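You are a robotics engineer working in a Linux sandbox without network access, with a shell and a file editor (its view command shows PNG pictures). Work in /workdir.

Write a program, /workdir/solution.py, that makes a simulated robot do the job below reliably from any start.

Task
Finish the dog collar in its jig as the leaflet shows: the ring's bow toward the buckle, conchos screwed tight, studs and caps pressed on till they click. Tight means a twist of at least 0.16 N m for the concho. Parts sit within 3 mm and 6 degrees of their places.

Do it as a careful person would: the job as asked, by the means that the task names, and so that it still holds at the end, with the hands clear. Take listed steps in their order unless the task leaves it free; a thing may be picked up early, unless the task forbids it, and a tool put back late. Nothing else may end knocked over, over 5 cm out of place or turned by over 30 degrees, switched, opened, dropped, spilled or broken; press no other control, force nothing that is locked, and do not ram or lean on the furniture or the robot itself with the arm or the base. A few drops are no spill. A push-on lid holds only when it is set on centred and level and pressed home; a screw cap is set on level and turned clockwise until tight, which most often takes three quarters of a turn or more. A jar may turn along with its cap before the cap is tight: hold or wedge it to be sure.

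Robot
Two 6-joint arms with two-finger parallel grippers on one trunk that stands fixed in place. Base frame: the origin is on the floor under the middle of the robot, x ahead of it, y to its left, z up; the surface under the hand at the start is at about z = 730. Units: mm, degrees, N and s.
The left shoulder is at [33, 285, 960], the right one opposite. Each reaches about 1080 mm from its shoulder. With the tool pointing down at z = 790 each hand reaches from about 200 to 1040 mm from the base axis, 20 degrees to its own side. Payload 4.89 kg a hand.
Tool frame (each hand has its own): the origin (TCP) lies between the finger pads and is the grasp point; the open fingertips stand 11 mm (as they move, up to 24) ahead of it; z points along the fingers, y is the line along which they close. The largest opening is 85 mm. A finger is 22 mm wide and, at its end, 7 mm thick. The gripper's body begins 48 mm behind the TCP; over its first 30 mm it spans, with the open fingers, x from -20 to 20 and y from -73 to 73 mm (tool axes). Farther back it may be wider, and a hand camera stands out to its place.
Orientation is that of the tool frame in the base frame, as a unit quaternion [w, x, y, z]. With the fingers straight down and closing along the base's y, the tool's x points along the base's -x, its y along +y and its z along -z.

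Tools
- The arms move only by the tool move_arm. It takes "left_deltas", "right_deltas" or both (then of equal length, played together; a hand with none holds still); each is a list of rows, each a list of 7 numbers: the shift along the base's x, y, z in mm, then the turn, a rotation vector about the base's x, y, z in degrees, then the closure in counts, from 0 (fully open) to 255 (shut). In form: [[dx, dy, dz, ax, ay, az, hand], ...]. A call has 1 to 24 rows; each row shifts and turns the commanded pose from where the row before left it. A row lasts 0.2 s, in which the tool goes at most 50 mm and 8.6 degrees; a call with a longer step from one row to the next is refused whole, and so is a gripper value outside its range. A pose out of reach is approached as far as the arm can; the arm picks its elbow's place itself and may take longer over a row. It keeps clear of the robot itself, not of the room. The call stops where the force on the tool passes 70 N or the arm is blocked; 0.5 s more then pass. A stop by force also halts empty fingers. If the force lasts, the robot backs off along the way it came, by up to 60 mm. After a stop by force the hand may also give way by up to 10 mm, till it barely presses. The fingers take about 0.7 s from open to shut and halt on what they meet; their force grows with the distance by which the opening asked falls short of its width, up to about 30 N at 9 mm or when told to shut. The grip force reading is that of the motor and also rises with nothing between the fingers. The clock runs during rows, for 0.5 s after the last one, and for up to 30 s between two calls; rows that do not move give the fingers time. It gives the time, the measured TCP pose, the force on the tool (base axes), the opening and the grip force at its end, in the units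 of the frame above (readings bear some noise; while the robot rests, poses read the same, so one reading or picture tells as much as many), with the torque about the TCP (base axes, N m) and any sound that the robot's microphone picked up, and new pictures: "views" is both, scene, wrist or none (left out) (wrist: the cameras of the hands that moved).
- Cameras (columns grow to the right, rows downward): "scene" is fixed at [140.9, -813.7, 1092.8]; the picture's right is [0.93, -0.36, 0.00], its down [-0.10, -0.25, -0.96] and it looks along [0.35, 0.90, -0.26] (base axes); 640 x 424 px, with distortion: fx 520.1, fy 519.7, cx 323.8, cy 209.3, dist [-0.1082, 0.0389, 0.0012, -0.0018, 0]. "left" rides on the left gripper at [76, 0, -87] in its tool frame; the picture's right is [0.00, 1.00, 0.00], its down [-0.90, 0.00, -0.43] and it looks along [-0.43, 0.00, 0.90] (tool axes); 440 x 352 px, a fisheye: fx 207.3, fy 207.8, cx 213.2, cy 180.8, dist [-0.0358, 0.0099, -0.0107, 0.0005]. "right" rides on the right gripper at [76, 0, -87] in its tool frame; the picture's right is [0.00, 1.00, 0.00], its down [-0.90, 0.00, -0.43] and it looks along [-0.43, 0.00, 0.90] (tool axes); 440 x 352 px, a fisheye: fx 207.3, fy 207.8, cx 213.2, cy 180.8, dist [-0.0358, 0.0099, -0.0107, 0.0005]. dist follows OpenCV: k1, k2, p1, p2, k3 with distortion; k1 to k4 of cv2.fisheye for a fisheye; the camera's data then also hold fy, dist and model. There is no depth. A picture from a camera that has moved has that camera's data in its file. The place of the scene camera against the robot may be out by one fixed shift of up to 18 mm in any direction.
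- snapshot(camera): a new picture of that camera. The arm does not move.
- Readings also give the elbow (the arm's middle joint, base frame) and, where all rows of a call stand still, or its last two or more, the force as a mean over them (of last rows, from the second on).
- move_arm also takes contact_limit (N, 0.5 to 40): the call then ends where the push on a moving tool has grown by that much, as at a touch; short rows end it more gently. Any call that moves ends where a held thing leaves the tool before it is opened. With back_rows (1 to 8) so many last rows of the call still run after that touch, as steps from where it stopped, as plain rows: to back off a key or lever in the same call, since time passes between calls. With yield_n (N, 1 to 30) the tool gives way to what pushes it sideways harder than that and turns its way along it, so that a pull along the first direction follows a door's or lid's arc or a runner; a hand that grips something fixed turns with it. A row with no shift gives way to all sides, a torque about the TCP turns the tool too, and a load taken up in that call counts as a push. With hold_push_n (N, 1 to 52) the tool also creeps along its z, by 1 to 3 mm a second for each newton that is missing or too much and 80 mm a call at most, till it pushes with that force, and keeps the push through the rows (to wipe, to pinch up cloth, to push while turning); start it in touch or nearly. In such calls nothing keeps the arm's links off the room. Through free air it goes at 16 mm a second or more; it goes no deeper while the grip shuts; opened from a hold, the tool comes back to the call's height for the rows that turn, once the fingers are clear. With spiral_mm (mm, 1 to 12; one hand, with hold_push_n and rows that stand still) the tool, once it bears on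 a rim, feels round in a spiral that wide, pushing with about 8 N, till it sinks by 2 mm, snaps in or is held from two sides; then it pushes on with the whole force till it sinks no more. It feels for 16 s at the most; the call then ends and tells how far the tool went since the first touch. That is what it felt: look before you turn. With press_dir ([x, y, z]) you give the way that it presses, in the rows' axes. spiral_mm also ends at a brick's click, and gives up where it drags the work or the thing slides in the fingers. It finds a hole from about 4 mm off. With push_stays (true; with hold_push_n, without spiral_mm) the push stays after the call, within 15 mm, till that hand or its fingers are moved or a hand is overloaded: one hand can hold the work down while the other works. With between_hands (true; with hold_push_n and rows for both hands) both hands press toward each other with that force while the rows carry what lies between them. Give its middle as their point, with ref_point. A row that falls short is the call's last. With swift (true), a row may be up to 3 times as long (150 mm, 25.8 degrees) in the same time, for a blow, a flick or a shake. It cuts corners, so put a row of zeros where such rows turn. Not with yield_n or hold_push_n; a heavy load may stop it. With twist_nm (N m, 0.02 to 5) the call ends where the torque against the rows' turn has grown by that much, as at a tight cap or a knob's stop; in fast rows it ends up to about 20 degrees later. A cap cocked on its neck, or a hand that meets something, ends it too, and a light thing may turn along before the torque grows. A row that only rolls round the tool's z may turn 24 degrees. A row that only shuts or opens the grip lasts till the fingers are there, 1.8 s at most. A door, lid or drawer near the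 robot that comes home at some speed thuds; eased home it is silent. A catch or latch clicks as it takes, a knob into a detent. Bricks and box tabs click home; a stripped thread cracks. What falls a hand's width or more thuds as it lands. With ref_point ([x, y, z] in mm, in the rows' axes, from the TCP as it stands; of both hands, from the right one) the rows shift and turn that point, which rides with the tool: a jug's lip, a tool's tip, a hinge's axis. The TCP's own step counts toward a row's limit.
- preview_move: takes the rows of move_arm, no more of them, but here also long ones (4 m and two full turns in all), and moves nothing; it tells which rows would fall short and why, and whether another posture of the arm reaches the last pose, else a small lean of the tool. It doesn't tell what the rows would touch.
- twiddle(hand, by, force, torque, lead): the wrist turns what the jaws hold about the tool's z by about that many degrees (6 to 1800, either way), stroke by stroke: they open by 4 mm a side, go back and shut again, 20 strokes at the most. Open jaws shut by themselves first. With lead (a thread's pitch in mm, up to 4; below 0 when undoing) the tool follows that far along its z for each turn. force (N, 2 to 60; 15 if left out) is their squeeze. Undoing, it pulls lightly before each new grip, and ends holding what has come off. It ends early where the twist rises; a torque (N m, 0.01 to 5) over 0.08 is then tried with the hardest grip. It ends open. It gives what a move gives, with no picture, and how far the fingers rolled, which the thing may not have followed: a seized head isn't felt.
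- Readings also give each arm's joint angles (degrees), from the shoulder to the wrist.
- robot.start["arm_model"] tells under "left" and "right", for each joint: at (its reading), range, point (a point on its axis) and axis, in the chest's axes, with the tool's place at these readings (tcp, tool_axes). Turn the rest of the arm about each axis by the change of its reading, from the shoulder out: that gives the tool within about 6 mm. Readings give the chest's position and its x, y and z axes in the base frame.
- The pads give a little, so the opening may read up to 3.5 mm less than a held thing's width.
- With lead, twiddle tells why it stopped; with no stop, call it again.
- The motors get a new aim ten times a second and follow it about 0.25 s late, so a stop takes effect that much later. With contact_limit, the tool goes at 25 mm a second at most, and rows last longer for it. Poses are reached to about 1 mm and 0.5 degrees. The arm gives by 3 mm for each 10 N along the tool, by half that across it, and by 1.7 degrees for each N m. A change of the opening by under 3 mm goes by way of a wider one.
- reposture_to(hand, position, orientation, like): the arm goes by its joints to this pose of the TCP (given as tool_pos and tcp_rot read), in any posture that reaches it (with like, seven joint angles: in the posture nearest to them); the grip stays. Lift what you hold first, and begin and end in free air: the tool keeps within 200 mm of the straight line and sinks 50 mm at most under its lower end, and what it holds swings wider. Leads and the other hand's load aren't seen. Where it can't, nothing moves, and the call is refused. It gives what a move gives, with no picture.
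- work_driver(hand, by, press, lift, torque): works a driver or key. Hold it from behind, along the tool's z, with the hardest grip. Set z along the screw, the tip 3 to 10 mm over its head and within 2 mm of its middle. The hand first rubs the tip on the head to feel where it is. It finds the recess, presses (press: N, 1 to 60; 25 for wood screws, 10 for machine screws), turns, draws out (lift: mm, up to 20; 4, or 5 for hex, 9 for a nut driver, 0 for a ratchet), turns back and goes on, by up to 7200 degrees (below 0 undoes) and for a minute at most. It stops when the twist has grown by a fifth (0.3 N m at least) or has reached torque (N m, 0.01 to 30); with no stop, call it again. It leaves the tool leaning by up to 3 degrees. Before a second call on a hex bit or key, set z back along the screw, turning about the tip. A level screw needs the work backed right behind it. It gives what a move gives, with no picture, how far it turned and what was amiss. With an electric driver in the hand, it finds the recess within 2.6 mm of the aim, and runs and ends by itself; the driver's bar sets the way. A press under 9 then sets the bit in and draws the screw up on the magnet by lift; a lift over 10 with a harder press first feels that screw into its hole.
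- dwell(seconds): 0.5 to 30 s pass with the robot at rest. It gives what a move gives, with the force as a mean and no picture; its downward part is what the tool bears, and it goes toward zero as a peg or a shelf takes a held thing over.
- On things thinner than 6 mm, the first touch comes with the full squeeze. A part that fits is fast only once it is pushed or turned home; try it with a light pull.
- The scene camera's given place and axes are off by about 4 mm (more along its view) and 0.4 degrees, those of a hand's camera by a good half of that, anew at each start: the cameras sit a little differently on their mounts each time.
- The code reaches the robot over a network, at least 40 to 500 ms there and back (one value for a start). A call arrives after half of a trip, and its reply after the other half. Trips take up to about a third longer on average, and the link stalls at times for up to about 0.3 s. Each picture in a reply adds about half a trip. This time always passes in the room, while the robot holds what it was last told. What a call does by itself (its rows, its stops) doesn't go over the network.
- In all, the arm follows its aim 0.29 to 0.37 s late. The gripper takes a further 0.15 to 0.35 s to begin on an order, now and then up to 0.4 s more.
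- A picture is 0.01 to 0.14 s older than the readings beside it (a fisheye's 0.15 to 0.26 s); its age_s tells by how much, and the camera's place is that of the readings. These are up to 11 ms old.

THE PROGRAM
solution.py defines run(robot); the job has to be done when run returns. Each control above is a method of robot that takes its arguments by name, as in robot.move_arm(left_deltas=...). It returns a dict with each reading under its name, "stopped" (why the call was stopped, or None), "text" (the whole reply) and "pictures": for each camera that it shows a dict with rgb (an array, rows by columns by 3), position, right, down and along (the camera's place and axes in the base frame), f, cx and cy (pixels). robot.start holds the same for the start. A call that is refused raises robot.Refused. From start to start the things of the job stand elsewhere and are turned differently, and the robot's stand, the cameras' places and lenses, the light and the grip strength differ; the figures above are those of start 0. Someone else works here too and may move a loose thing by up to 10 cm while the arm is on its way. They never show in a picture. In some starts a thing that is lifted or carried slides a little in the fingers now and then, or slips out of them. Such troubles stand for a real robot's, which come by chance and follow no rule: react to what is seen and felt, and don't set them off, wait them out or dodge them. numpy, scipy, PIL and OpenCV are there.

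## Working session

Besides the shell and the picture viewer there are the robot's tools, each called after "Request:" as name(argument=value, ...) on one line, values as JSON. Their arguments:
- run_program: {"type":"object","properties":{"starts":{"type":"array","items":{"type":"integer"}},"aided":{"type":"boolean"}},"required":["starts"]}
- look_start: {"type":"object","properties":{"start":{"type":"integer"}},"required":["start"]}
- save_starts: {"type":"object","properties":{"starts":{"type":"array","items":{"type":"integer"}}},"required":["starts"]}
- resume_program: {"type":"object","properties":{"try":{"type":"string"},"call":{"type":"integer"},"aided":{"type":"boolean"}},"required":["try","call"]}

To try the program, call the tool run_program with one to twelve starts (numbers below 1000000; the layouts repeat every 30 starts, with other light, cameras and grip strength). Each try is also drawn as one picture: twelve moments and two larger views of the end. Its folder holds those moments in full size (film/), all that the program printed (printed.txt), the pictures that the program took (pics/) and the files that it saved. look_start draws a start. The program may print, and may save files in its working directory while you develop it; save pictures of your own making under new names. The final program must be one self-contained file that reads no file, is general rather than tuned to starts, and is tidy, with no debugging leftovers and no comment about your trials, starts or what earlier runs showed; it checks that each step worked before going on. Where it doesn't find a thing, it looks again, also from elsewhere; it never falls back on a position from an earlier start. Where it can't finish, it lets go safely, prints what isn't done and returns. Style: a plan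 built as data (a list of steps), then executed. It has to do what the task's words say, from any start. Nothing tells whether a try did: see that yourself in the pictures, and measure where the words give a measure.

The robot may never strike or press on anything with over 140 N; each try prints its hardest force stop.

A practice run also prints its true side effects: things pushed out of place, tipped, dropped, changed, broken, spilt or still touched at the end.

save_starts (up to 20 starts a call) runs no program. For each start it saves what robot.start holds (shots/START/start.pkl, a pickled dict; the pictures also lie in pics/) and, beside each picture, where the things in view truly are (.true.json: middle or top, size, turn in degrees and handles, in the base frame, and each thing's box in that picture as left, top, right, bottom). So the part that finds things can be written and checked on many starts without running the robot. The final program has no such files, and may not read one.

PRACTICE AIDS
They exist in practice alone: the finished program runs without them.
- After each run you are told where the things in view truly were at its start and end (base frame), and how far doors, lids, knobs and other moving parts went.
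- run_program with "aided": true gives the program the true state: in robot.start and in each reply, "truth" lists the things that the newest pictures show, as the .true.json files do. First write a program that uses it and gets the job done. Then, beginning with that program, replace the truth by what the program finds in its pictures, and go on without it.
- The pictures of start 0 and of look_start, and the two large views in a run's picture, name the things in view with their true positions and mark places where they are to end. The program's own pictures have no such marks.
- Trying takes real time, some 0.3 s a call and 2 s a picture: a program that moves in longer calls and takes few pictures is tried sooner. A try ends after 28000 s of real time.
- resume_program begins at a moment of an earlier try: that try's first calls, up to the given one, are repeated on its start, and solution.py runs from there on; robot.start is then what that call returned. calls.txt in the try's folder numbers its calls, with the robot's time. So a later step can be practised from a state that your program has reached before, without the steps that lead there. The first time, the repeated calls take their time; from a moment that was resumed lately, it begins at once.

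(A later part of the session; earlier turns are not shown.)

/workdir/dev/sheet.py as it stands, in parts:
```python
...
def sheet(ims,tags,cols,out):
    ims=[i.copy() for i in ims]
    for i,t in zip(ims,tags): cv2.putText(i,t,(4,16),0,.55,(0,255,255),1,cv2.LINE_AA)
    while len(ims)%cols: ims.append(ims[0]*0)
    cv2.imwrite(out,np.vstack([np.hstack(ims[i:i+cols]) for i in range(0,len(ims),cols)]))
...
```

```bash
cd /workdir; cat runs/017_start43/log.txt
```

```text
fast
   9.2 [-2.1 -0.4 -3. ] [31.4, 9.4, 0.0, 135.5, 145.1, 90.0, -58.5]
   10.4 [-2.  -0.7 -3. ] [31.5, 9.5, 0.0, 135.3, 144.8, 90.1, -58.4]
   11.6 [-2.  -0.7 -3. ] [31.5, 9.5, 0.0, 135.3, 144.8, 90.1, -58.4]
   12.8 [-2.  -0.7 -3. ] [31.5, 9.5, 0.0, 135.3, 144.8, 90.1, -58.4]
   14.0 [-2.  -0.7 -3. ] [31.5, 9.5, 0.0, 135.3, 144.8, 90.1, -58.4]
   15.2 [-2.  -0.7 -3. ] [31.5, 9.5, 0.0, 135.3, 144.8, 90.1, -58.4]
   16.4 [-2.  -0.7 -3. ] [31.5, 9.5, 0.0, 135.3, 144.8, 90.1, -58.4]
fast
   19.5 [1.4 2.3 0.9] [37.4, 29.4, 0.0, 103.5, 132.8, 90.1, -52.5]
   20.7 [1.5 3.  0.7] [37.4, 29.3, 0.0, 103.8, 133.1, 90.1, -52.5]
   22.0 [1.5 3.  0.6] [37.4, 29.3, 0.0, 103.8, 133.1, 90.1, -52.5]
   23.2 [1.5 3.  0.6] [37.4, 29.3, 0.0, 103.8, 133.1, 90.1, -52.5]
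   24.4 [1.5 3.  0.6] [37.4, 29.3, 0.0, 103.8, 133.1, 90.1, -52.5]
   25.6 [1.5 3.  0.6] [37.4, 29.3, 0.0, 103.8, 133.1, 90.1, -52.5]
   26.8 [1.5 3.  0.6] [37.4, 29.3, 0.0, 103.8, 133.1, 90.1, -52.5]
fast
   29.8 [-0.4  0.4  0.5] [31.1, 8.9, 0.0, 135.3, 144.4, 90.0, -58.7]
   31.0 [-0.2  0.2  0.4] [31.2, 9.0, 0.0, 135.1, 144.1, 90.1, -58.7]
   32.2 [-0.1  0.2  0.4] [31.2, 9.0, 0.0, 135.1, 144.1, 90.1, -58.7]
   33.4 [-0.1  0.2  0.4] [31.2, 9.0, 0.0, 135.1, 144.1, 90.1, -58.7]
   34.7 [-0.2  0.2  0.4] [31.2, 9.0, 0.0, 135.1, 144.1, 90.1, -58.7]
   35.9 [-0.2  0.2  0.4] [31.2, 9.0, 0.0, 135.1, 144.1, 90.1, -58.7]
   37.1 [-0.1  0.2  0.4] [31.2, 9.0, 0.0, 135.1, 144.1, 90.1, -58.7]
ease
   40.7 [-0.6  0.6  0.3] [37.7, 29.4, 0.0, 103.6, 133.1, 90.1, -52.2]
   41.9 [-0.5  0.6  0.5] [37.7, 29.4, 0.0, 103.6, 133.1, 90.1, -52.2]
   43.2 [-0.5  0.6  0.5] [37.7, 29.4, 0.0, 103.6, 133.1, 90.1, -52.2]
   44.4 [-0.5  0.6  0.4] [37.7, 29.4, 0.0, 103.6, 133.1, 90.1, -52.2]
   45.5 [-0.5  0.6  0.4] [37.7, 29.4, 0.0, 103.6, 133.1, 90.1, -52.2]
   46.7 [-0.5  0.6  0.4] [37.7, 29.4, 0.0, 103.6, 133.1, 90.1, -52.2]
   48.0 [-0.5  0.6  0.4] [37.7, 29.4, 0.0, 103.6, 133.1, 90.1, -52.2]
ease
   51.6 [ 0.5 -0.2  0.1] [31.2, 9.1, 0.0, 135.0, 144.2, 90.1, -58.6]
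   52.8 [ 0.5 -0.3  0. ] [31.2, 9.2, 0.0, 135.0, 144.2, 90.1, -58.6]
   54.0 [ 0.5 -0.3  0.1] [31.2, 9.2, 0.0, 135.0, 144.2, 90.1, -58.6]
   55.2 [ 0.5 -0.3  0.1] [31.2, 9.2, 0.0, 135.0, 144.2, 90.1, -58.6]
   56.5 [ 0.5 -0.3  0.1] [31.2, 9.2, 0.0, 135.0, 144.2, 90.1, -58.6]
   57.7 [ 0.5 -0.3  0.1] [31.2, 9.2, 0.0, 135.0, 144.2, 90.1, -58.6]
   59.0 [ 0.5 -0.3  0.1] [31.2, 9.2, 0.0, 135.0, 144.2, 90.1, -58.6]
ease
   62.7 [1.5 1.1 0.3] [37.5, 29.5, 0.0, 103.5, 133.0, 90.1, -52.4]
   63.9 [1.4 1.2 0.3] [37.5, 29.5, 0.0, 103.5, 133.1, 90.1, -52.4]
   65.1 [1.4 1.2 0.3] [37.5, 29.5, 0.0, 103.5, 133.1, 90.1, -52.4]
   66.3 [1.4 1.2 0.3] [37.5, 29.5, 0.0, 103.5, 133.1, 90.1, -52.4]
   67.6 [1.4 1.2 0.3] [37.5, 29.5, 0.0, 103.5, 133.1, 90.1, -52.4]
   68.8 [1.4 1.2 0.3] [37.5, 29.5, 0.0, 103.5, 133.1, 90.1, -52.4]
   70.0 [1.4 1.2 0.3] [37.5, 29.5, 0.0, 103.5, 133.1, 90.1, -52.4]
slow
   74.6 [ 0.7 -0.9 -1.2] [31.2, 9.4, 0.0, 135.0, 144.5, 90.0, -58.6]
   75.9 [ 1.  -0.6 -1.2] [31.2, 9.4, 0.0, 135.0, 144.4, 90.1, -58.6]
   77.1 [ 1.  -0.6 -1.2] [31.2, 9.4, 0.0, 135.0, 144.4, 90.1, -58.6]
   78.3 [ 1.  -0.6 -1.2] [31.2, 9.4, 0.0, 135.0, 144.4, 90.1, -58.6]
   79.5 [ 1.  -0.6 -1.2] [31.2, 9.4, 0.0, 135.0, 144.4, 90.1, -58.6]
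   80.8 [ 1.  -0.6 -1.2] [31.2, 9.4, 0.0, 135.0, 144.4, 90.1, -58.6]
   82.0 [ 1.  -0.6 -1.2] [31.2, 9.4, 0.0, 135.0, 144.4, 90.1, -58.6]
slow
   86.6 [ 1.2  0.1 -1.1] [37.6, 29.7, 0.0, 103.4, 133.1, 90.1, -52.2]
   87.9 [ 1.2  0.3 -1.1] [37.6, 29.7, 0.0, 103.5, 133.2, 90.1, -52.3]
   89.1 [ 1.2  0.3 -1.1] [37.6, 29.7, 0.0, 103.5, 133.2, 90.1, -52.3]
   90.3 [ 1.2  0.3 -1.2] [37.6, 29.7, 0.0, 103.5, 133.2, 90.1, -52.3]
   91.6 [ 1.2  0.3 -1.2] [37.6, 29.7, 0.0, 103.5, 133.2, 90.1, -52.3]
   92.8 [ 1.2  0.3 -1.1] [37.6, 29.7, 0.0, 103.5, 133.2, 90.1, -52.3]
   94.0 [ 1.2  0.3 -1.2] [37.6, 29.7, 0.0, 103.5, 133.2, 90.1, -52.3]
slow
   98.6 [ 1.2 -1.2 -1.1] [31.3, 9.4, 0.0, 134.9, 144.5, 90.0, -58.6]
   99.8 [ 1.4 -1.3 -1. ] [31.3, 9.4, 0.0, 134.8, 144.3, 90.1, -58.6]
   101.0 [ 1.4 -1.3 -1. ] [31.3, 9.4, 0.0, 134.8, 144.3, 90.1, -58.6]
   102.3 [ 1.4 -1.3 -1. ] [31.3, 9.4, 0.0, 134.8, 144.3, 90.1, -58.6]
   103.5 [ 1.4 -1.3 -1. ] [31.3, 9.4, 0.0, 134.8, 144.3, 90.1, -58.6]
   104.8 [ 1.4 -1.3 -1. ] [31.3, 9.4, 0.0, 134.8, 144.3, 90.1, -58.6]
   106.0 [ 1.4 -1.3 -1. ] [31.3, 9.4, 0.0, 134.8, 144.3, 90.1, -58.6]
```

```bash
cd /workdir; ls; ls dev dev/src runs; cat dev/src/10_geometry.py; cat dev/src/50_hand.py
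```

```text
dev
pics
runs
shots
solution.py
start0
dev:
S0.pkl
base.py
cal0L.npy
collect.py
collect2.py
exp.py
sheet.py
src
t1.py
t2.py
t3.py
t4.py
t5.py
t6.py
t7.py
v1.py
v2.py
v3.py

dev/src:
10_geometry.py
50_hand.py

runs:
002_start1
004_start0
005_start0
006_start0
007_start0
008_start0
009_start0
009_start10
010_start0
011_start0
012_start0
013_start9
014_start9
015_start0
015_start21
015_start9
016_start31
016_start32
016_start33
016_start34
016_start35
016_start37
016_start40
016_start43
016_start44
016_start56
016_start58
016_start59
017_start43
from dataclasses import dataclass

import cv2
import numpy as np
from scipy.ndimage import map_coordinates
from scipy.optimize import least_squares, minimize
from scipy.spatial.transform import Rotation

# ---------------------------------------------------------------- geometry

DOWN = np.diag([-1.0, 1.0, -1.0])


def unit(angle):
    return np.array([np.cos(np.radians(angle)), np.sin(np.radians(angle))])


def wrap(angle, period=360.0):
    return (angle + period / 2) % period - period / 2


def tool_axes(yaw, lean=0.0):
    """Fingers down, turned by yaw about the vertical and leaning about the tool's x."""
    return Rotation.from_euler('xz', [lean, yaw], degrees=True).as_matrix() @ DOWN


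@dataclass
class Pose:
    """A level frame: its origin and the heading of its first axis."""
    x: float
    y: float
    z: float
    heading: float = 0.0

    @property
    def xy(self):
        return np.array([self.x, self.y])

    def at(self, along=0.0, across=0.0, up=0.0):
        along, across, up = np.broadcast_arrays(along, across, up)
        c, s = unit(self.heading)
        return np.stack([self.x + c * along - s * across, self.y + s * along + c * across, self.z + up], -1)

    def local(self, points):
        c, s = unit(self.heading)
        dx, dy = points[..., 0] - self.x, points[..., 1] - self.y
        return c * dx + s * dy, c * dy - s * dx

    def moved(self, along=0.0, across=0.0, up=0.0, turn=0.0):
        return Pose(*self.at(along, across, up), self.heading + turn)


class View:
    """A picture of a hand's fisheye camera; mount is the camera's error (shift, turn) in its own axes."""

    def __init__(self, picture, mount=np.zeros(6)):
        self.picture = picture
        self.rgb = np.asarray(picture['rgb'], np.float32)
        u, _, vt = np.linalg.svd(np.column_stack([picture['right'], picture['down'], picture['along']]))
        self.given_axes = u @ vt
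        self.focal = np.array([picture['f'], picture['fy']])
        self.centre = np.array([picture['cx'], picture['cy']])
        self.set_mount(mount)

    def set_mount(self, mount):
        self.position = np.asarray(self.picture['position']) + self.given_axes @ mount[:3]
        self.axes = self.given_axes @ Rotation.from_rotvec(mount[3:6], degrees=True).as_matrix()

    def _bend(self, angle):
        k, a2 = self.picture['dist'], angle * angle
        return 1 + a2 * (k[0] + a2 * (k[1] + a2 * (k[2] + a2 * k[3])))

    def project(self, points):
        p = (np.asarray(points) - self.position) @ self.axes
        radius = np.hypot(p[..., 0], p[..., 1]) + 1e-9
        angle = np.minimum(np.arctan2(radius, p[..., 2]), 1.4)
        return self.centre + self.focal * p[..., :2] * (angle * self._bend(angle) / radius)[..., None]

    def on_level(self, pixels, z):
        d = (np.asarray(pixels) - self.centre) / self.focal
        bent = np.hypot(d[..., 0], d[..., 1]) + 1e-9
        angle = bent
        for _ in range(6):
            angle = bent / self._bend(angle)
        rays = np.concatenate([d * (np.sin(angle) / bent)[..., None], np.cos(angle)[..., None]], -1) @ self.axes.T
        return self.position + rays * ((z - self.position[2]) / rays[..., 2])[..., None]

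    def sample(self, image, points):
        pixels = self.project(points)
        return map_coordinates(image, [pixels[..., 1], pixels[..., 0]], order=1, cval=0.0)

    def from_above(self, image, pose, along, across):
        """The image laid out on the level of pose: one row for each across, one column for each along."""
        pixels = self.project(pose.at(along[None, :], across[:, None])).astype(np.float32)
        return cv2.remap(image, pixels[..., 0], pixels[..., 1], cv2.INTER_LINEAR)

# ---------------------------------------------------------------- arms

CAMERA_OUT = 76.0


def fingertip_reach(opening):
    """How far the fingertips stand ahead of the TCP."""
    return np.sqrt(57.5 ** 2 - (opening / 2 - 5.7) ** 2) - 33.17


def closure(opening):
    return float(np.interp(opening, [0, 8.1, 18, 28, 38.6, 48.8, 58.7, 72, 85], [255, 230, 200, 170, 140, 110, 80, 40, 0]))


class Hand:
    """One arm. It keeps track of the commanded pose, since the rows are steps from that."""

    def __init__(self, robot, name):
        self.robot, self.name = robot, name
        self.side = 1 if name == 'left' else -1
        self.reply = robot.start
        self.mount = np.zeros(6)
        self.grip = closure(self.opening)
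        self.yaw = 0.0
        self.rows = []
        self._aim_at_reading()

    def read(self, what):
        return self.reply[f'{self.name}_{what}']

    @property
    def position(self):
        return np.array(self.read('tool_pos'), float)

    @property
    def axes(self):
        w, x, y, z = self.read('tcp_rot')
        return Rotation.from_quat([x, y, z, w]).as_matrix()

    @property
    def opening(self):
        return self.read('gripper_width')

    @property
    def force(self):
        return np.array(self.reply.get(f'{self.name}_mean force', self.read('ft_force')), float)

    def _aim_at_reading(self):
        self.aim, self.aim_axes = self.position, self.axes
        self.yaw += wrap(np.degrees(np.arctan2(-self.axes[0, 1], self.axes[1, 1])) - self.yaw)
        self.lean = 0.0
        self.readings = 1

    def _row(self, position, axes):
        turn = Rotation.from_matrix(axes @ self.aim_axes.T).as_rotvec(degrees=True)
        self.rows.append([*map(float, position - self.aim), *map(float, turn), self.grip])
        self.aim, self.aim_axes = position, axes

    def to(self, xy=None, z=None, yaw=None, lean=0.0, step=48.0):
        """Queue a straight move."""
        start, yaw0, lean0 = self.aim, self.yaw, self.lean
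        end = np.array([*(start[:2] if xy is None else xy[:2]), start[2] if z is None else z])
        self.yaw, self.lean = yaw0 if yaw is None else yaw, lean
        askew = Rotation.from_matrix(self.aim_axes @ tool_axes(yaw0, lean0).T)
        angle = abs(self.yaw - yaw0) + abs(lean - lean0) + np.degrees(askew.magnitude())
        count = int(max(1, np.ceil(np.linalg.norm(end - start) / step), np.ceil(angle / 8.4)))
        for k in np.arange(1, count + 1) / count:
            rest = Rotation.from_rotvec(askew.as_rotvec() * (1 - k)).as_matrix()
            self._row(start + k * (end - start), rest @ tool_axes(yaw0 + k * (self.yaw - yaw0), lean0 + k * (lean - lean0)))
        return self

    def roll(self, by, step=23.5):
        """Queue a turn about the tool's own axis, anticlockwise as seen from above."""
        count = int(np.ceil(abs(by) / step))
        for _ in range(count):
            self._row(self.aim, self.aim_axes @ Rotation.from_euler('z', -by / count, degrees=True).as_matrix())
        self.yaw += by
        return self

    def wait(self, rows=1):
        for _ in range(rows):
            self._row(self.aim, self.aim_axes)
        return self

    def jaws(self, opening):
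        """The opening for the rows queued from here on."""
        self.grip = closure(opening)
        return self

    def go(self, **options):
        """Play the queued rows; the options hold for the last call. Tells whether they all ran."""
        rows, self.rows = self.rows, []
        while rows:
            first = len(rows) - 24 if 24 < len(rows) <= 48 else 24
            batch, rows = rows[:first], rows[first:]
            self.reply = self.robot.move_arm(**{f'{self.name}_deltas': batch}, **({} if rows else options))
            if self.reply['stopped'] or 'hold_push_n' in options:
                self._aim_at_reading()
                return not self.reply['stopped']
        if np.linalg.norm(self.position - self.aim) > 4 and np.linalg.norm(self.force) < 3:
            self._aim_at_reading()
            return False
        if np.linalg.norm(self.force) < 1.5:
            self.readings = min(self.readings + 1, 10)
            self.aim = self.aim + (self.position - self.aim) / self.readings
        return True

    def look(self):
        """Play the queued rows and take a picture once the hand is at rest."""
        self.wait(2).go(views='wrist')
        picture = self.reply['pictures'].get(self.name) or self.robot.snapshot(camera=self.name)['pictures'][self.name]
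        return View(picture, self.mount)
```

```bash
cd /workdir; cat dev/collect.py; cat dev/t3.py
```

```text
def run(robot):
    import pickle
    L, R = Hand(robot, 'left'), Hand(robot, 'right')
    shots = []
    def look(tag):
        v = L.look(); shots.append((tag, v.picture)); print(tag, L.reply['time_s'], L.position, L.reply['stopped']); return v
    try:
        R.to(z=1100).to([450, -480]).go()
        L.to(z=1100).to([420, 0], 1050); v = look('overview')
        f = cv2.GaussianBlur(v.rgb, (0, 0), 1) + 3
        g = ((f[..., 1] > 1.12 * f[..., 0]) & (f[..., 1] > .98 * f[..., 2]) & (f[..., 1] > 30)).astype(np.uint8)
        xs, ys = np.arange(100, 800, 2.), np.arange(-600, 600, 2.)
        m = cv2.morphologyEx(v.from_above(g, Pose(0, 0, 745), xs, ys), cv2.MORPH_OPEN, np.ones((3, 3)))
        m = cv2.morphologyEx(m, cv2.MORPH_CLOSE, np.ones((41, 41)))
        c = max(cv2.findContours(m, cv2.RETR_EXTERNAL, cv2.CHAIN_APPROX_NONE)[0], key=cv2.contourArea)
        (u, w), size, a = cv2.minAreaRect(c); C = np.array([100 + 2 * u, -600 + 2 * w]); print(C, np.multiply(size, 2), a)
        D = np.round((C - [371, 0]) / 50) * 50; C = D + [371, 0]
        L.to(C + [15, 150], 860); look('s1')
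        L.to(C + [15, -150]); look('s2')
        L.to(C + [-40, 30], 835).roll(90); look('s3')
        L.roll(-180).to(C + [-40, -60], lean=25); look('s4')
        L.to(C + [-40, -60], lean=-25); look('s5')
        L.to(C + [-40, 0], 815); look('s6')
        shots.append(('s6b', robot.snapshot(camera='left')['pictures']['left']))
        for s in (-136, 0, 100, 210):
            L.to(D + [434.3, -3.6 + s - 76], 815); look('post%d' % s)
        for tag, x, y in (('ring', 339.7, 279), ('keeper', 269.7, 276.4), ('cap', 269.7, 206.4), ('cap', 339.7, 206.4), ('cone', 339.7, 136.4), ('cone', 269.7, 66.4), ('concho', 269.7, -3.6), ('rosette', 339.7, -73.6), ('stone', 339.7, -213.6)):
            p = D + [x, y]; yaw = -90
            if np.hypot(*(p + [0, -76] - [60, 420])) < 295 or np.hypot(*(p + [0, -76] - [60, -420])) < 305: yaw = 0
            L.to(p + 76 * unit(yaw), 815, yaw); look('%s %g %g' % (tag, *p))
    finally:
        pickle.dump((D, shots), open('shots.pkl', 'wb'))
import sys; sys.path.insert(0,'/workdir/dev')
from base import *
from scipy.optimize import least_squares
from scipy.ndimage import map_coordinates
S=pickle.load(open('/workdir/runs/006_start0/shots.pkl','rb'))
S+=pickle.load(open('/workdir/runs/004_start0/shots.pkl','rb'))[6:]
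pics=[(t,r['pictures']['left']) for t,r in S if not t.startswith(('push','g','shut'))]
def corrected(p,c):
    A=np.array([p['right'],p['down'],p['along']]).T
    u,_,vt=np.linalg.svd(A); A=u@vt
    q=dict(p); q['position']=p['position']+A@c[:3]
    B=A@Rot.from_rotvec(c[3:6],degrees=True).as_matrix()
    q['right'],q['down'],q['along']=B.T
    if len(c)>6:
        q['f']=p['f']*(1+c[6]/100); q['fy']=p['fy']*(1+c[6]/100); q['cx']=p['cx']+c[7]; q['cy']=p['cy']+c[8]
    return q
def prep(p):
    f=p['rgb'].astype(np.float32); g=np.log(f[...,1]+5)
    fb=cv2.GaussianBlur(f,(0,0),1.2)
    m=cv2.erode(((fb[...,1]>fb[...,0]*1.06)&(fb[...,1]>fb[...,2]*1.02)&(fb[...,1]>50)).astype(np.uint8),np.ones((5,5)))
    return g-cv2.GaussianBlur(g,(0,0),2.5),m
PR=[prep(p) for t,p in pics]
def measure(p,pr,g,rng):
    # g: x0,y0,z,yaw
    out=[]
    o=np.arange(-rng,rng+.01,0.2); a=np.linspace(3,22,20)
    for ax in (0,1):
        I,J=np.meshgrid(np.arange(0,11),np.arange(-13,13),indexing='ij'); I=I.ravel();J=J.ravel()
        P=np.zeros((len(I),len(o),len(a),3)); P[...,2]=g[2]
        P[...,0]=g[0]+25*I[:,None,None]; P[...,1]=g[1]+25*J[:,None,None]
        P[...,ax]+=o[None,:,None]; P[...,1-ax]+=a[None,None,:]
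        near=np.linalg.norm(P[:,0,10]-p['position'],axis=1)<230
        P=P[near]
        uv=project(p,P)
        v=map_coordinates(pr[0],[uv[...,1],uv[...,0]],order=1).mean(2)
        ok=map_coordinates(pr[1],[uv[...,1],uv[...,0]],order=0).min((1,2))>0
        for i in np.nonzero(ok)[0]:
            k=v[i].argmax()
            if 0<k<len(o)-1 and v[i,k]>0.012:
                d=0.5*(v[i,k-1]-v[i,k+1])/(v[i,k-1]-2*v[i,k]+v[i,k+1])
                Q=P[i,k,len(a)//2].copy(); Q[ax]+=d*.2
                out.append((*project(p,Q),ax,(I if ax==0 else J)[near][i],v[i,k]))
    return np.array(out)
def resid(p,m,g):
    P=on_plane(p,m[:,:2],g[2]); ax=m[:,2].astype(int)
    c,s=np.cos(np.radians(g[3])),np.sin(np.radians(g[3]))
    X=(P[:,0]-g[0])*c+(P[:,1]-g[1])*s; Y=-(P[:,0]-g[0])*s+(P[:,1]-g[1])*c
    return np.where(ax==0,X,Y)-25*m[:,3]
x=np.r_[np.zeros(9),247,20,748,0]
for it,rng in enumerate((5,4,2,1.6)):
    M=[measure(corrected(p,x[:9]),pr,x[9:],rng) for (t,p),pr in zip(pics,PR)]
    fun=lambda x:np.concatenate([resid(corrected(p,x[:9]),m,x[9:]) for (t,p),m in zip(pics,M)]+[x[6:9]*(100 if it<3 else 0.01)])
    x=least_squares(fun,x,loss='cauchy',f_scale=.3).x
    r=fun(x); print(np.round(x,2),len(r),np.median(abs(r))*1.48)
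for (t,p),m in zip(pics,M):
    f=lambda d:resid(corrected(p,x[:9]),m,x[9:]+d)
    s=least_squares(f,np.zeros(4),loss='cauchy',f_scale=.3)
    print(t,len(m),np.round(s.x,2),round(np.median(abs(s.fun))*1.48,2))
np.save('/workdir/dev/cal0L.npy',x)
print('free lines')
np.set_printoptions(suppress=True,linewidth=200)
def res2(p,m,g,lx,ly):
    r=resid(p,m,g); i=m[:,3].astype(int)
    return r-np.where(m[:,2]==0,lx[np.clip(i,0,10)],ly[np.clip(i+13,0,25)])
def fun2(v,w=100):
    return np.concatenate([res2(corrected(p,v[:9]),m,v[9:13],v[13:24],v[24:]) for (t,p),m in zip(pics,M)]+[v[6:9]*w,v[13:]*0.01])
for w in (0.01,100):
    v=least_squares(fun2,np.r_[x,np.zeros(37)],loss='cauchy',f_scale=.2,args=(w,)).x
    print(np.round(v[:13],2)); print(np.round(v[13:24],2)); print(np.round(v[24:],2)); print(np.median(abs(fun2(v)))*1.48)
for (t,p),m in zip(pics,M):
    f=lambda d:res2(corrected(p,v[:9]),m,v[9:13]+d,v[13:24],v[24:])
    s=least_squares(f,np.zeros(4),loss='cauchy',f_scale=.2)
    print(t,len(m),np.round(s.x,2),round(np.median(abs(s.fun))*1.48,2))
np.save('/workdir/dev/cal0L.npy',v)
```

```bash
cd /workdir; cat dev/base.py; cat dev/sheet.py; cat dev/exp.py; ls start0/pics; cat start0/pics/000_left.json; python3 -c "
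import json;d=json.load(open('shots/0/pics/000_left.true.json'))
print(json.dumps(d)[:5000])"
```

```text
import numpy as np, cv2, pickle
from scipy.spatial.transform import Rotation as Rot

def quat_R(q):
    return Rot.from_quat([q[1], q[2], q[3], q[0]]).as_matrix()
DOWN = np.array([[-1., 0, 0], [0, 1, 0], [0, 0, -1]])
def Rz(a): return Rot.from_euler('z', a, degrees=True).as_matrix()
def Ry(a): return Rot.from_euler('y', a, degrees=True).as_matrix()
def Rx(a): return Rot.from_euler('x', a, degrees=True).as_matrix()

class Hand:
    def __init__(s, robot, name):
        s.r = robot; s.n = name; s.last = robot.start; s.grip = 0
    @property
    def pos(s): return np.array(s.last[s.n + '_tool_pos'], float)
    @property
    def R(s): return quat_R(s.last[s.n + '_tcp_rot'])
    def rows(s, rows, **kw):
        s.last = s.r.move_arm(**{s.n + '_deltas': [[float(x) for x in r] for r in rows]}, **kw)
        return s.last
    def go(s, p, R=None, grip=None, step=45, hold=1, **kw):
        if grip is not None: s.grip = grip
        d = np.array(p, float) - s.pos
        rv = np.zeros(3) if R is None else Rot.from_matrix(R @ s.R.T).as_rotvec(degrees=True)
        n = int(max(1, np.ceil(np.linalg.norm(d) / step), np.ceil(np.linalg.norm(rv) / 8.2)))
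        rows = [[*(d / n), *(rv / n), s.grip]] * n + [[0] * 6 + [s.grip]] * hold
        while len(rows) > 24:
            s.rows(rows[:20]); rows = rows[20:]
        return s.rows(rows, **kw)
    def show(s, tag=''):
        L = s.last; n = s.n
        print(tag, 't', L['time_s'], 'pos', L[n + '_tool_pos'], 'rot', np.round(Rot.from_matrix(s.R @ DOWN.T).as_rotvec(degrees=True), 2), 'F', L[n + '_ft_force'], 'T', L[n + '_torque'], 'w', L[n + '_gripper_width'], 'g', L[n + '_grasp_force'], 'stop', L['stopped'])

def project(pic, P):
    P = np.asarray(P, float) - pic['position']
    x, y, z = P @ pic['right'], P @ pic['down'], P @ pic['along']
    k = pic['dist']
    if pic['model'] == 'fisheye':
        r = np.hypot(x, y) + 1e-12; th = np.arctan2(r, z); t2 = th * th
        d = th * (1 + t2 * (k[0] + t2 * (k[1] + t2 * (k[2] + t2 * k[3]))))
        u, v = d * x / r, d * y / r
    else:
        a, b = x / z, y / z; r2 = a * a + b * b
        f = 1 + r2 * (k[0] + r2 * (k[1] + r2 * k[4]))
        u = a * f + 2 * k[2] * a * b + k[3] * (r2 + 2 * a * a); v = b * f + k[2] * (r2 + 2 * b * b) + 2 * k[3] * a * b
    return np.stack([pic['cx'] + pic['f'] * u, pic['cy'] + pic['fy'] * v], -1)

def ray(pic, uv):
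    uv = np.asarray(uv, float); k = pic['dist']
    u = (uv[..., 0] - pic['cx']) / pic['f']; v = (uv[..., 1] - pic['cy']) / pic['fy']
    d = np.hypot(u, v) + 1e-12; th = d.copy()
    for _ in range(12):
        t2 = th * th
        th = d / (1 + t2 * (k[0] + t2 * (k[1] + t2 * (k[2] + t2 * k[3]))))
    s = np.sin(th) / d
    return (u * s)[..., None] * pic['right'] + (v * s)[..., None] * pic['down'] + np.cos(th)[..., None] * pic['along']

def on_plane(pic, uv, z):
    d = ray(pic, uv)
    return pic['position'] + d * ((z - pic['position'][2]) / d[..., 2])[..., None]

def plane_view(pic, o, eu, ev, nu, nv, interp=cv2.INTER_CUBIC):
    U, V = np.meshgrid(np.arange(nu), np.arange(nv))
    P = np.asarray(o, float) + U[..., None] * np.asarray(eu, float) + V[..., None] * np.asarray(ev, float)
    m = project(pic, P).astype(np.float32)
    return cv2.remap(pic['rgb'], m[..., 0], m[..., 1], interp)

def corrected(p,c):
    A=np.array([p['right'],p['down'],p['along']]).T
    u,_,vt=np.linalg.svd(A); A=u@vt
    q=dict(p); q['position']=p['position']+A@c[:3]
    B=A@Rot.from_rotvec(c[3:6],degrees=True).as_matrix()
    q['right'],q['down'],q['along']=B.T
    if len(c)>6:
        q['f']=p['f']*(1+c[6]/100); q['fy']=p['fy']*(1+c[6]/100); q['cx']=p['cx']+c[7]; q['cy']=p['cy']+c[8]
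    return q
CAL0L=np.array([1.11,0.04,3.98,-0.09,-0.05,0.11,0,0.5,0])
import sys,pickle,cv2,numpy as np
def sheet(ims,tags,cols,out):
    ims=[i.copy() for i in ims]
    for i,t in zip(ims,tags): cv2.putText(i,t,(4,16),0,.55,(0,255,255),1,cv2.LINE_AA)
    while len(ims)%cols: ims.append(ims[0]*0)
    cv2.imwrite(out,np.vstack([np.hstack(ims[i:i+cols]) for i in range(0,len(ims),cols)]))
if __name__=='__main__':
    S=pickle.load(open(sys.argv[1]+'/shots.pkl','rb'))
    if len(sys.argv)>2: S=[s for s in S if any(a in s[0] for a in sys.argv[2:])]
    ims=[]
    for t,r in S:
        p=list(r['pictures'].values())[0]['rgb'][130:260,145:285,::-1]
        ims.append(np.clip(cv2.resize(p,None,fx=2.4,fy=2.4,interpolation=cv2.INTER_CUBIC)*1.3,0,255).astype(np.uint8))
    sheet(ims,[t for t,r in S],4,'/workdir/pics/a.png')

def counts(w):
    return float(np.interp(w, [0, 8.1, 18, 28, 38.6, 48.8, 58.7, 72, 85], [255, 230, 200, 170, 140, 110, 80, 40, 0]))
def tip(w):
    return 24.05 + np.sqrt(57.5 ** 2 - (w / 2 - 5.7) ** 2) - np.sqrt(57.5 ** 2 - 5.7 ** 2)
KNOWN = ('time_s', 'text', 'stopped', 'pictures', 'truth', 'chest position', 'chest axes')
def extra(L):
    return {k: v for k, v in L.items() if k not in KNOWN and not k.startswith(('left_', 'right_')) and 'joints allow' not in k}
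class X(Hand):
    shots = []
    def fine(s, p, R, tol=0.3, n=6):
        s.go(p, R)
        for i in range(n):
            d = np.array(p) - s.pos
            rv = Rot.from_matrix(R @ s.R.T).as_rotvec(degrees=True)
            if np.hypot(*d[:2]) < tol and abs(d[2]) < 0.5: break
            s.rows([[*d, *(rv if np.linalg.norm(rv) > .4 else rv * 0), s.grip]])
        return i
    def log(s, tag):
        L = s.last; n = s.n
        print(tag, 't', L['time_s'], 'pos', L[n + '_tool_pos'], 'F', L.get(n + '_mean force', L[n + '_ft_force']), 'T', L[n + '_torque'], 'w', L[n + '_gripper_width'], 'g', L[n + '_grasp_force'], (L['stopped'] or '')[:90], extra(L))
    def snap(s, tag):
        s.rows([[0] * 6 + [s.grip]], views='wrist'); s.shots.append((tag, s.last))
    def setgrip(s, g, n=2):
        s.grip = g; s.rows([[0] * 6 + [g]] * n)
    def dz(s, d, n=1, still=3, **kw):
        s.rows([[0, 0, d / n, 0, 0, 0, s.grip]] * n + [[0] * 6 + [s.grip]] * still, **kw)
    def pick(s, xy, zb, w, R, tag, gap=0.8, grip=255):
        s.go([*xy, 815], R, grip=counts(w + 10))
        i = s.fine([*xy, zb + gap + tip(w)], R); s.log(tag + ' at %d' % i); s.snap(tag + '_pre')
        s.setgrip(grip); s.log(tag + ' shut')
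        s.dz(25, 3); s.log(tag + ' up'); s.snap(tag + '_held')
    def leave(s, w, tag):
        s.setgrip(counts(w + 8)); s.log(tag + ' open'); s.dz(30, 2); s.snap(tag + '_done')
XS, Y0, ZS, ZB = 434.3, -3.6, 761.5, 752.7

def quat(R):
    q = Rot.from_matrix(R).as_quat(); return [float(q[3]), *map(float, q[:3])]
class Y(X):
    """tracks the commanded pose"""
    def __init__(s, robot, name):
        super().__init__(robot, name); s.aim = s.pos; s.k = 1; s.yaw = 0.
    def rows(s, rows, **kw):
        super().rows(rows, **kw)
        s.aim = s.aim + np.sum(rows, 0)[:3]; s.yaw += np.sum(rows, 0)[5]
        if s.last['stopped'] or 'hold_push_n' in kw:
            if 'hold_push_n' in kw: s.aim = s.pos; s.k = 1
            s.aim[2] = s.pos[2] - s.last[s.n + '_ft_force'][2] * .3
            y = Rot.from_matrix(s.R @ DOWN.T).as_euler('zyx', degrees=True)[0]
            s.yaw += (y - s.yaw + 180) % 360 - 180
        return s.last
    def to(s, p, yaw=None, grip=None, step=45, hold=1, **kw):
        if grip is not None: s.grip = grip
        d = np.array(p, float) - s.aim; a = 0 if yaw is None else yaw - s.yaw
        n = int(max(1, np.ceil(np.linalg.norm(d) / step), np.ceil(abs(a) / (8.2 if np.linalg.norm(d) > 1e-6 else 23))))
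        rows = [[*(d / n), 0, 0, a / n, s.grip]] * n + [[0] * 6 + [s.grip]] * hold
        while len(rows) > 24:
            s.rows(rows[:20]); rows = rows[20:]
        s.rows(rows, **kw)
        if np.linalg.norm(s.last[s.n + '_ft_force']) < 2.5 and not s.last['stopped']:
            s.k = min(s.k + 1, 12); s.aim = s.aim + (s.pos - s.aim) / s.k
    def posture(s, flip, yaw):
        sg = 1 if s.n == 'left' else -1
        p = [440, 400 * sg, 920]; s.to(p)
        like = [-17, 18, 0, 104, -58, -90, -17 + sg * (yaw - 180 * sg)] if flip else [-17, 0, 0, 130, 125, 90, -17 + sg * yaw]
        s.last = s.r.reposture_to(hand=s.n, position=p, orientation=quat(Rz(yaw) @ DOWN), like=like)
        s.aim = np.array(p, float); s.k = 12; s.yaw = yaw; print(s.last[s.n + '_joint angles'], s.last['time_s'])
    def pick(s, xy, zb, w, tag, gap=0.8, grip=255, off=(0, 0)):
        p = np.add(xy, off)
        s.to([*p, 805], grip=counts(w + 10))
        s.to([*p, zb + gap + tip(w)], step=10); s.log(tag + ' at')
        s.setgrip(grip); s.log(tag + ' shut')
        rel = np.array([*xy, zb]) - s.pos; rel[0] = 0
        s.to([*p, 805], step=10, views='wrist'); s.shots.append((tag + '_held', s.last))
        return rel
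    def over(s, xy, zb, rel, tag):
        p = np.array([*xy, zb]) - rel
        s.to([*p[:2], 812]); s.to(p, step=10, views='wrist'); s.shots.append((tag + '_over', s.last))
        s.rel = rel; s.tgt = np.array([*xy, 0]); s.plog(tag + ' over')
    def plog(s, tag):
        L = s.last; n = s.n
        print(tag, 't', L['time_s'], 'part', np.round(s.pos + s.rel - s.tgt, 1), 'F', L.get(n + '_mean force', L[n + '_ft_force']), 'T', L[n + '_torque'], 'w', L[n + '_gripper_width'], (L['stopped'] or '')[:60], {k: v for k, v in extra(L).items() if not k.startswith('stopped')})
    def leave(s, w, tag):
        s.setgrip(counts(w + 8)); s.plog(tag + ' open'); s.to([*s.aim[:2], 812], step=15, views='wrist'); s.shots.append((tag + '_done', s.last)); s.plog(tag + ' up')
    def press(s, tag, n=14, more=1):
        for i in range(n):
            s.dz(-1, still=2); s.plog(tag)
            if s.last.get('heard'):
                for i in range(more): s.dz(-1, still=2); s.plog(tag)
                break
000_left.json
000_left.png
000_right.json
000_right.png
000_scene.json
000_scene.png
{"position": [450.6, 191.6, 1160.0], "right": [-0.0005, 1.0, -0.001], "down": [0.9021, 0.0009, 0.4316], "along": [0.4316, -0.0007, -0.9021], "f": 207.3, "cx": 213.2, "cy": 180.8, "fy": 207.8, "dist": [-0.0358, 0.0099, -0.0107, 0.0005], "model": "fisheye", "age_s": 0.209}{"time_s": 0.0, "things": [{"name": "dee ring", "centre": [340.0, 281.0, 755.0], "size": [39.0, 37.0, 6.0], "yaw": -90.0, "tilt": 0, "foot_top_z": [752.0, 758.0], "box": [248, 27, 271, 45]}, {"name": "ring keeper", "centre": [270.0, 276.0, 757.0], "size": [50.0, 20.0, 8.0], "yaw": -90.0, "tilt": 0, "foot_top_z": [753.0, 761.0], "box": [243, 0, 271, 13]}, {"name": "leather rosette", "centre": [340.0, -4.0, 754.0], "size": [35.0, 33.0, 3.0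], "yaw": -90.0, "tilt": 0, "foot_top_z": [753.0, 756.0], "box": [108, 35, 127, 55]}, {"name": "leather rosette", "centre": [340.0, -74.0, 754.0], "size": [35.0, 33.0, 3.0], "yaw": -90.0, "tilt": 0, "foot_top_z": [753.0, 756.0], "box": [81, 42, 99, 63]}, {"name": "leather rosette", "centre": [340.0, -144.0, 754.0], "size": [35.0, 33.0, 3.0], "yaw": -90.0, "tilt": 0, "foot_top_z": [753.0, 756.0], "box": [59, 51, 76, 71]}, {"name": "rivet cap", "centre": [340.0, 206.0, 757.0], "size": [12.0, 11.0, 8.0], "yaw": -90.0, "tilt": 0, "foot_top_z": [753.0, 761.0], "box": [218, 31, 224, 37]}, {"name": "rivet cap", "centre": [270.0, 206.0, 757.0], "size": [12.0, 11.0, 8.0], "yaw": -90.0, "tilt": 0, "foot_top_z": [753.0, 761.0], "box": [218, 1, 224, 7]}, {"name": "cone stud", "centre": [340.0, 136.0, 759.0], "size": [13.0, 12.0, 13.0], "yaw": -90.0, "tilt": 0, "foot_top_z": [753.0, 766.0], "box": [180, 31, 188, 38]}, {"name": "cone stud", "centre": [270.0, 136.0, 759.0], "size": [13.0, 12.0, 13.0], "yaw": -90.0, "tilt": 0, "foot_top_z": [753.0, 766.0], "box": [181, 2, 188, 8]}, {"name": "cone stud", "centre": [340.0, 66.0, 759.0], "size": [13.0, 12.0, 13.0], "yaw": -90.0, "tilt": 0, "foot_top_z": [753.0, 766.0], "box": [144, 35, 153, 43]}, {"name": "cone stud", "centre": [270.0, 66.0, 759.0], "size": [13.0, 12.0, 13.0], "yaw": -90.0, "tilt": 0, "foot_top_z": [753.0, 766.0], "box": [145, 6, 154, 14]}, {"name": "concho", "centre": [270.0, -4.0, 758.0], "size": [26.0, 25.0, 11.0], "yaw": -90.0, "tilt": 0, "foot_top_z": [753.0, 764.0], "box": [109, 9, 127, 25]}, {"name": "concho", "centre": [270.0, -74.0, 758.0], "size": [26.0, 25.0, 11.0], "yaw": -90.0, "tilt": 0, "foot_top_z": [753.0, 764.0], "box": [82, 17, 100, 34]}, {"name": "concho", "centre": [270.0, -144.0, 758.0], "size": [26.0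, 25.0, 11.0], "yaw": -90.0, "tilt": 0, "foot_top_z": [753.0, 764.0], "box": [60, 26, 76, 43]}, {"name": "turquoise stud", "centre": [340.0, -214.0, 758.0], "size": [14.0, 13.0, 11.0], "yaw": -90.0, "tilt": 0, "foot_top_z": [753.0, 764.0], "box": [44, 65, 51, 73]}, {"name": "turquoise stud", "centre": [270.0, -214.0, 758.0], "size": [14.0, 13.0, 11.0], "yaw": -90.0, "tilt": 0, "foot_top_z": [753.0, 764.0], "box": [44, 40, 53, 49]}]}
```

View /workdir/start0/pics/000_scene.png

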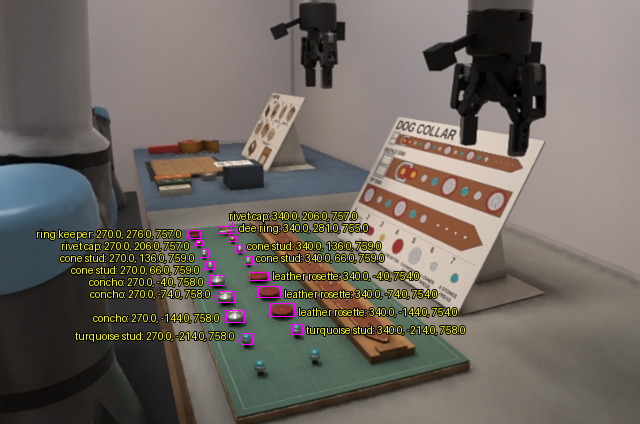

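```bash
cd /workdir; cat > dev/v4.py <<'E'
import sys,pickle,cv2,numpy as np
sys.path.insert(0,'/workdir/dev')
from sheet import sheet
D,S=pickle.load(open(sys.argv[1]+'/shots.pkl','rb'))
S=[S[int(i)] for i in sys.argv[2:]]
sheet([p['rgb'][...,::-1] for t,p in S],[t for t,p in S],4,'/workdir/pics/a.png')
E
python3 dev/v4.py runs/016_start31 0 1 2 3 4 5 6 8 10 11 12 13
```

```text
(no output)
```

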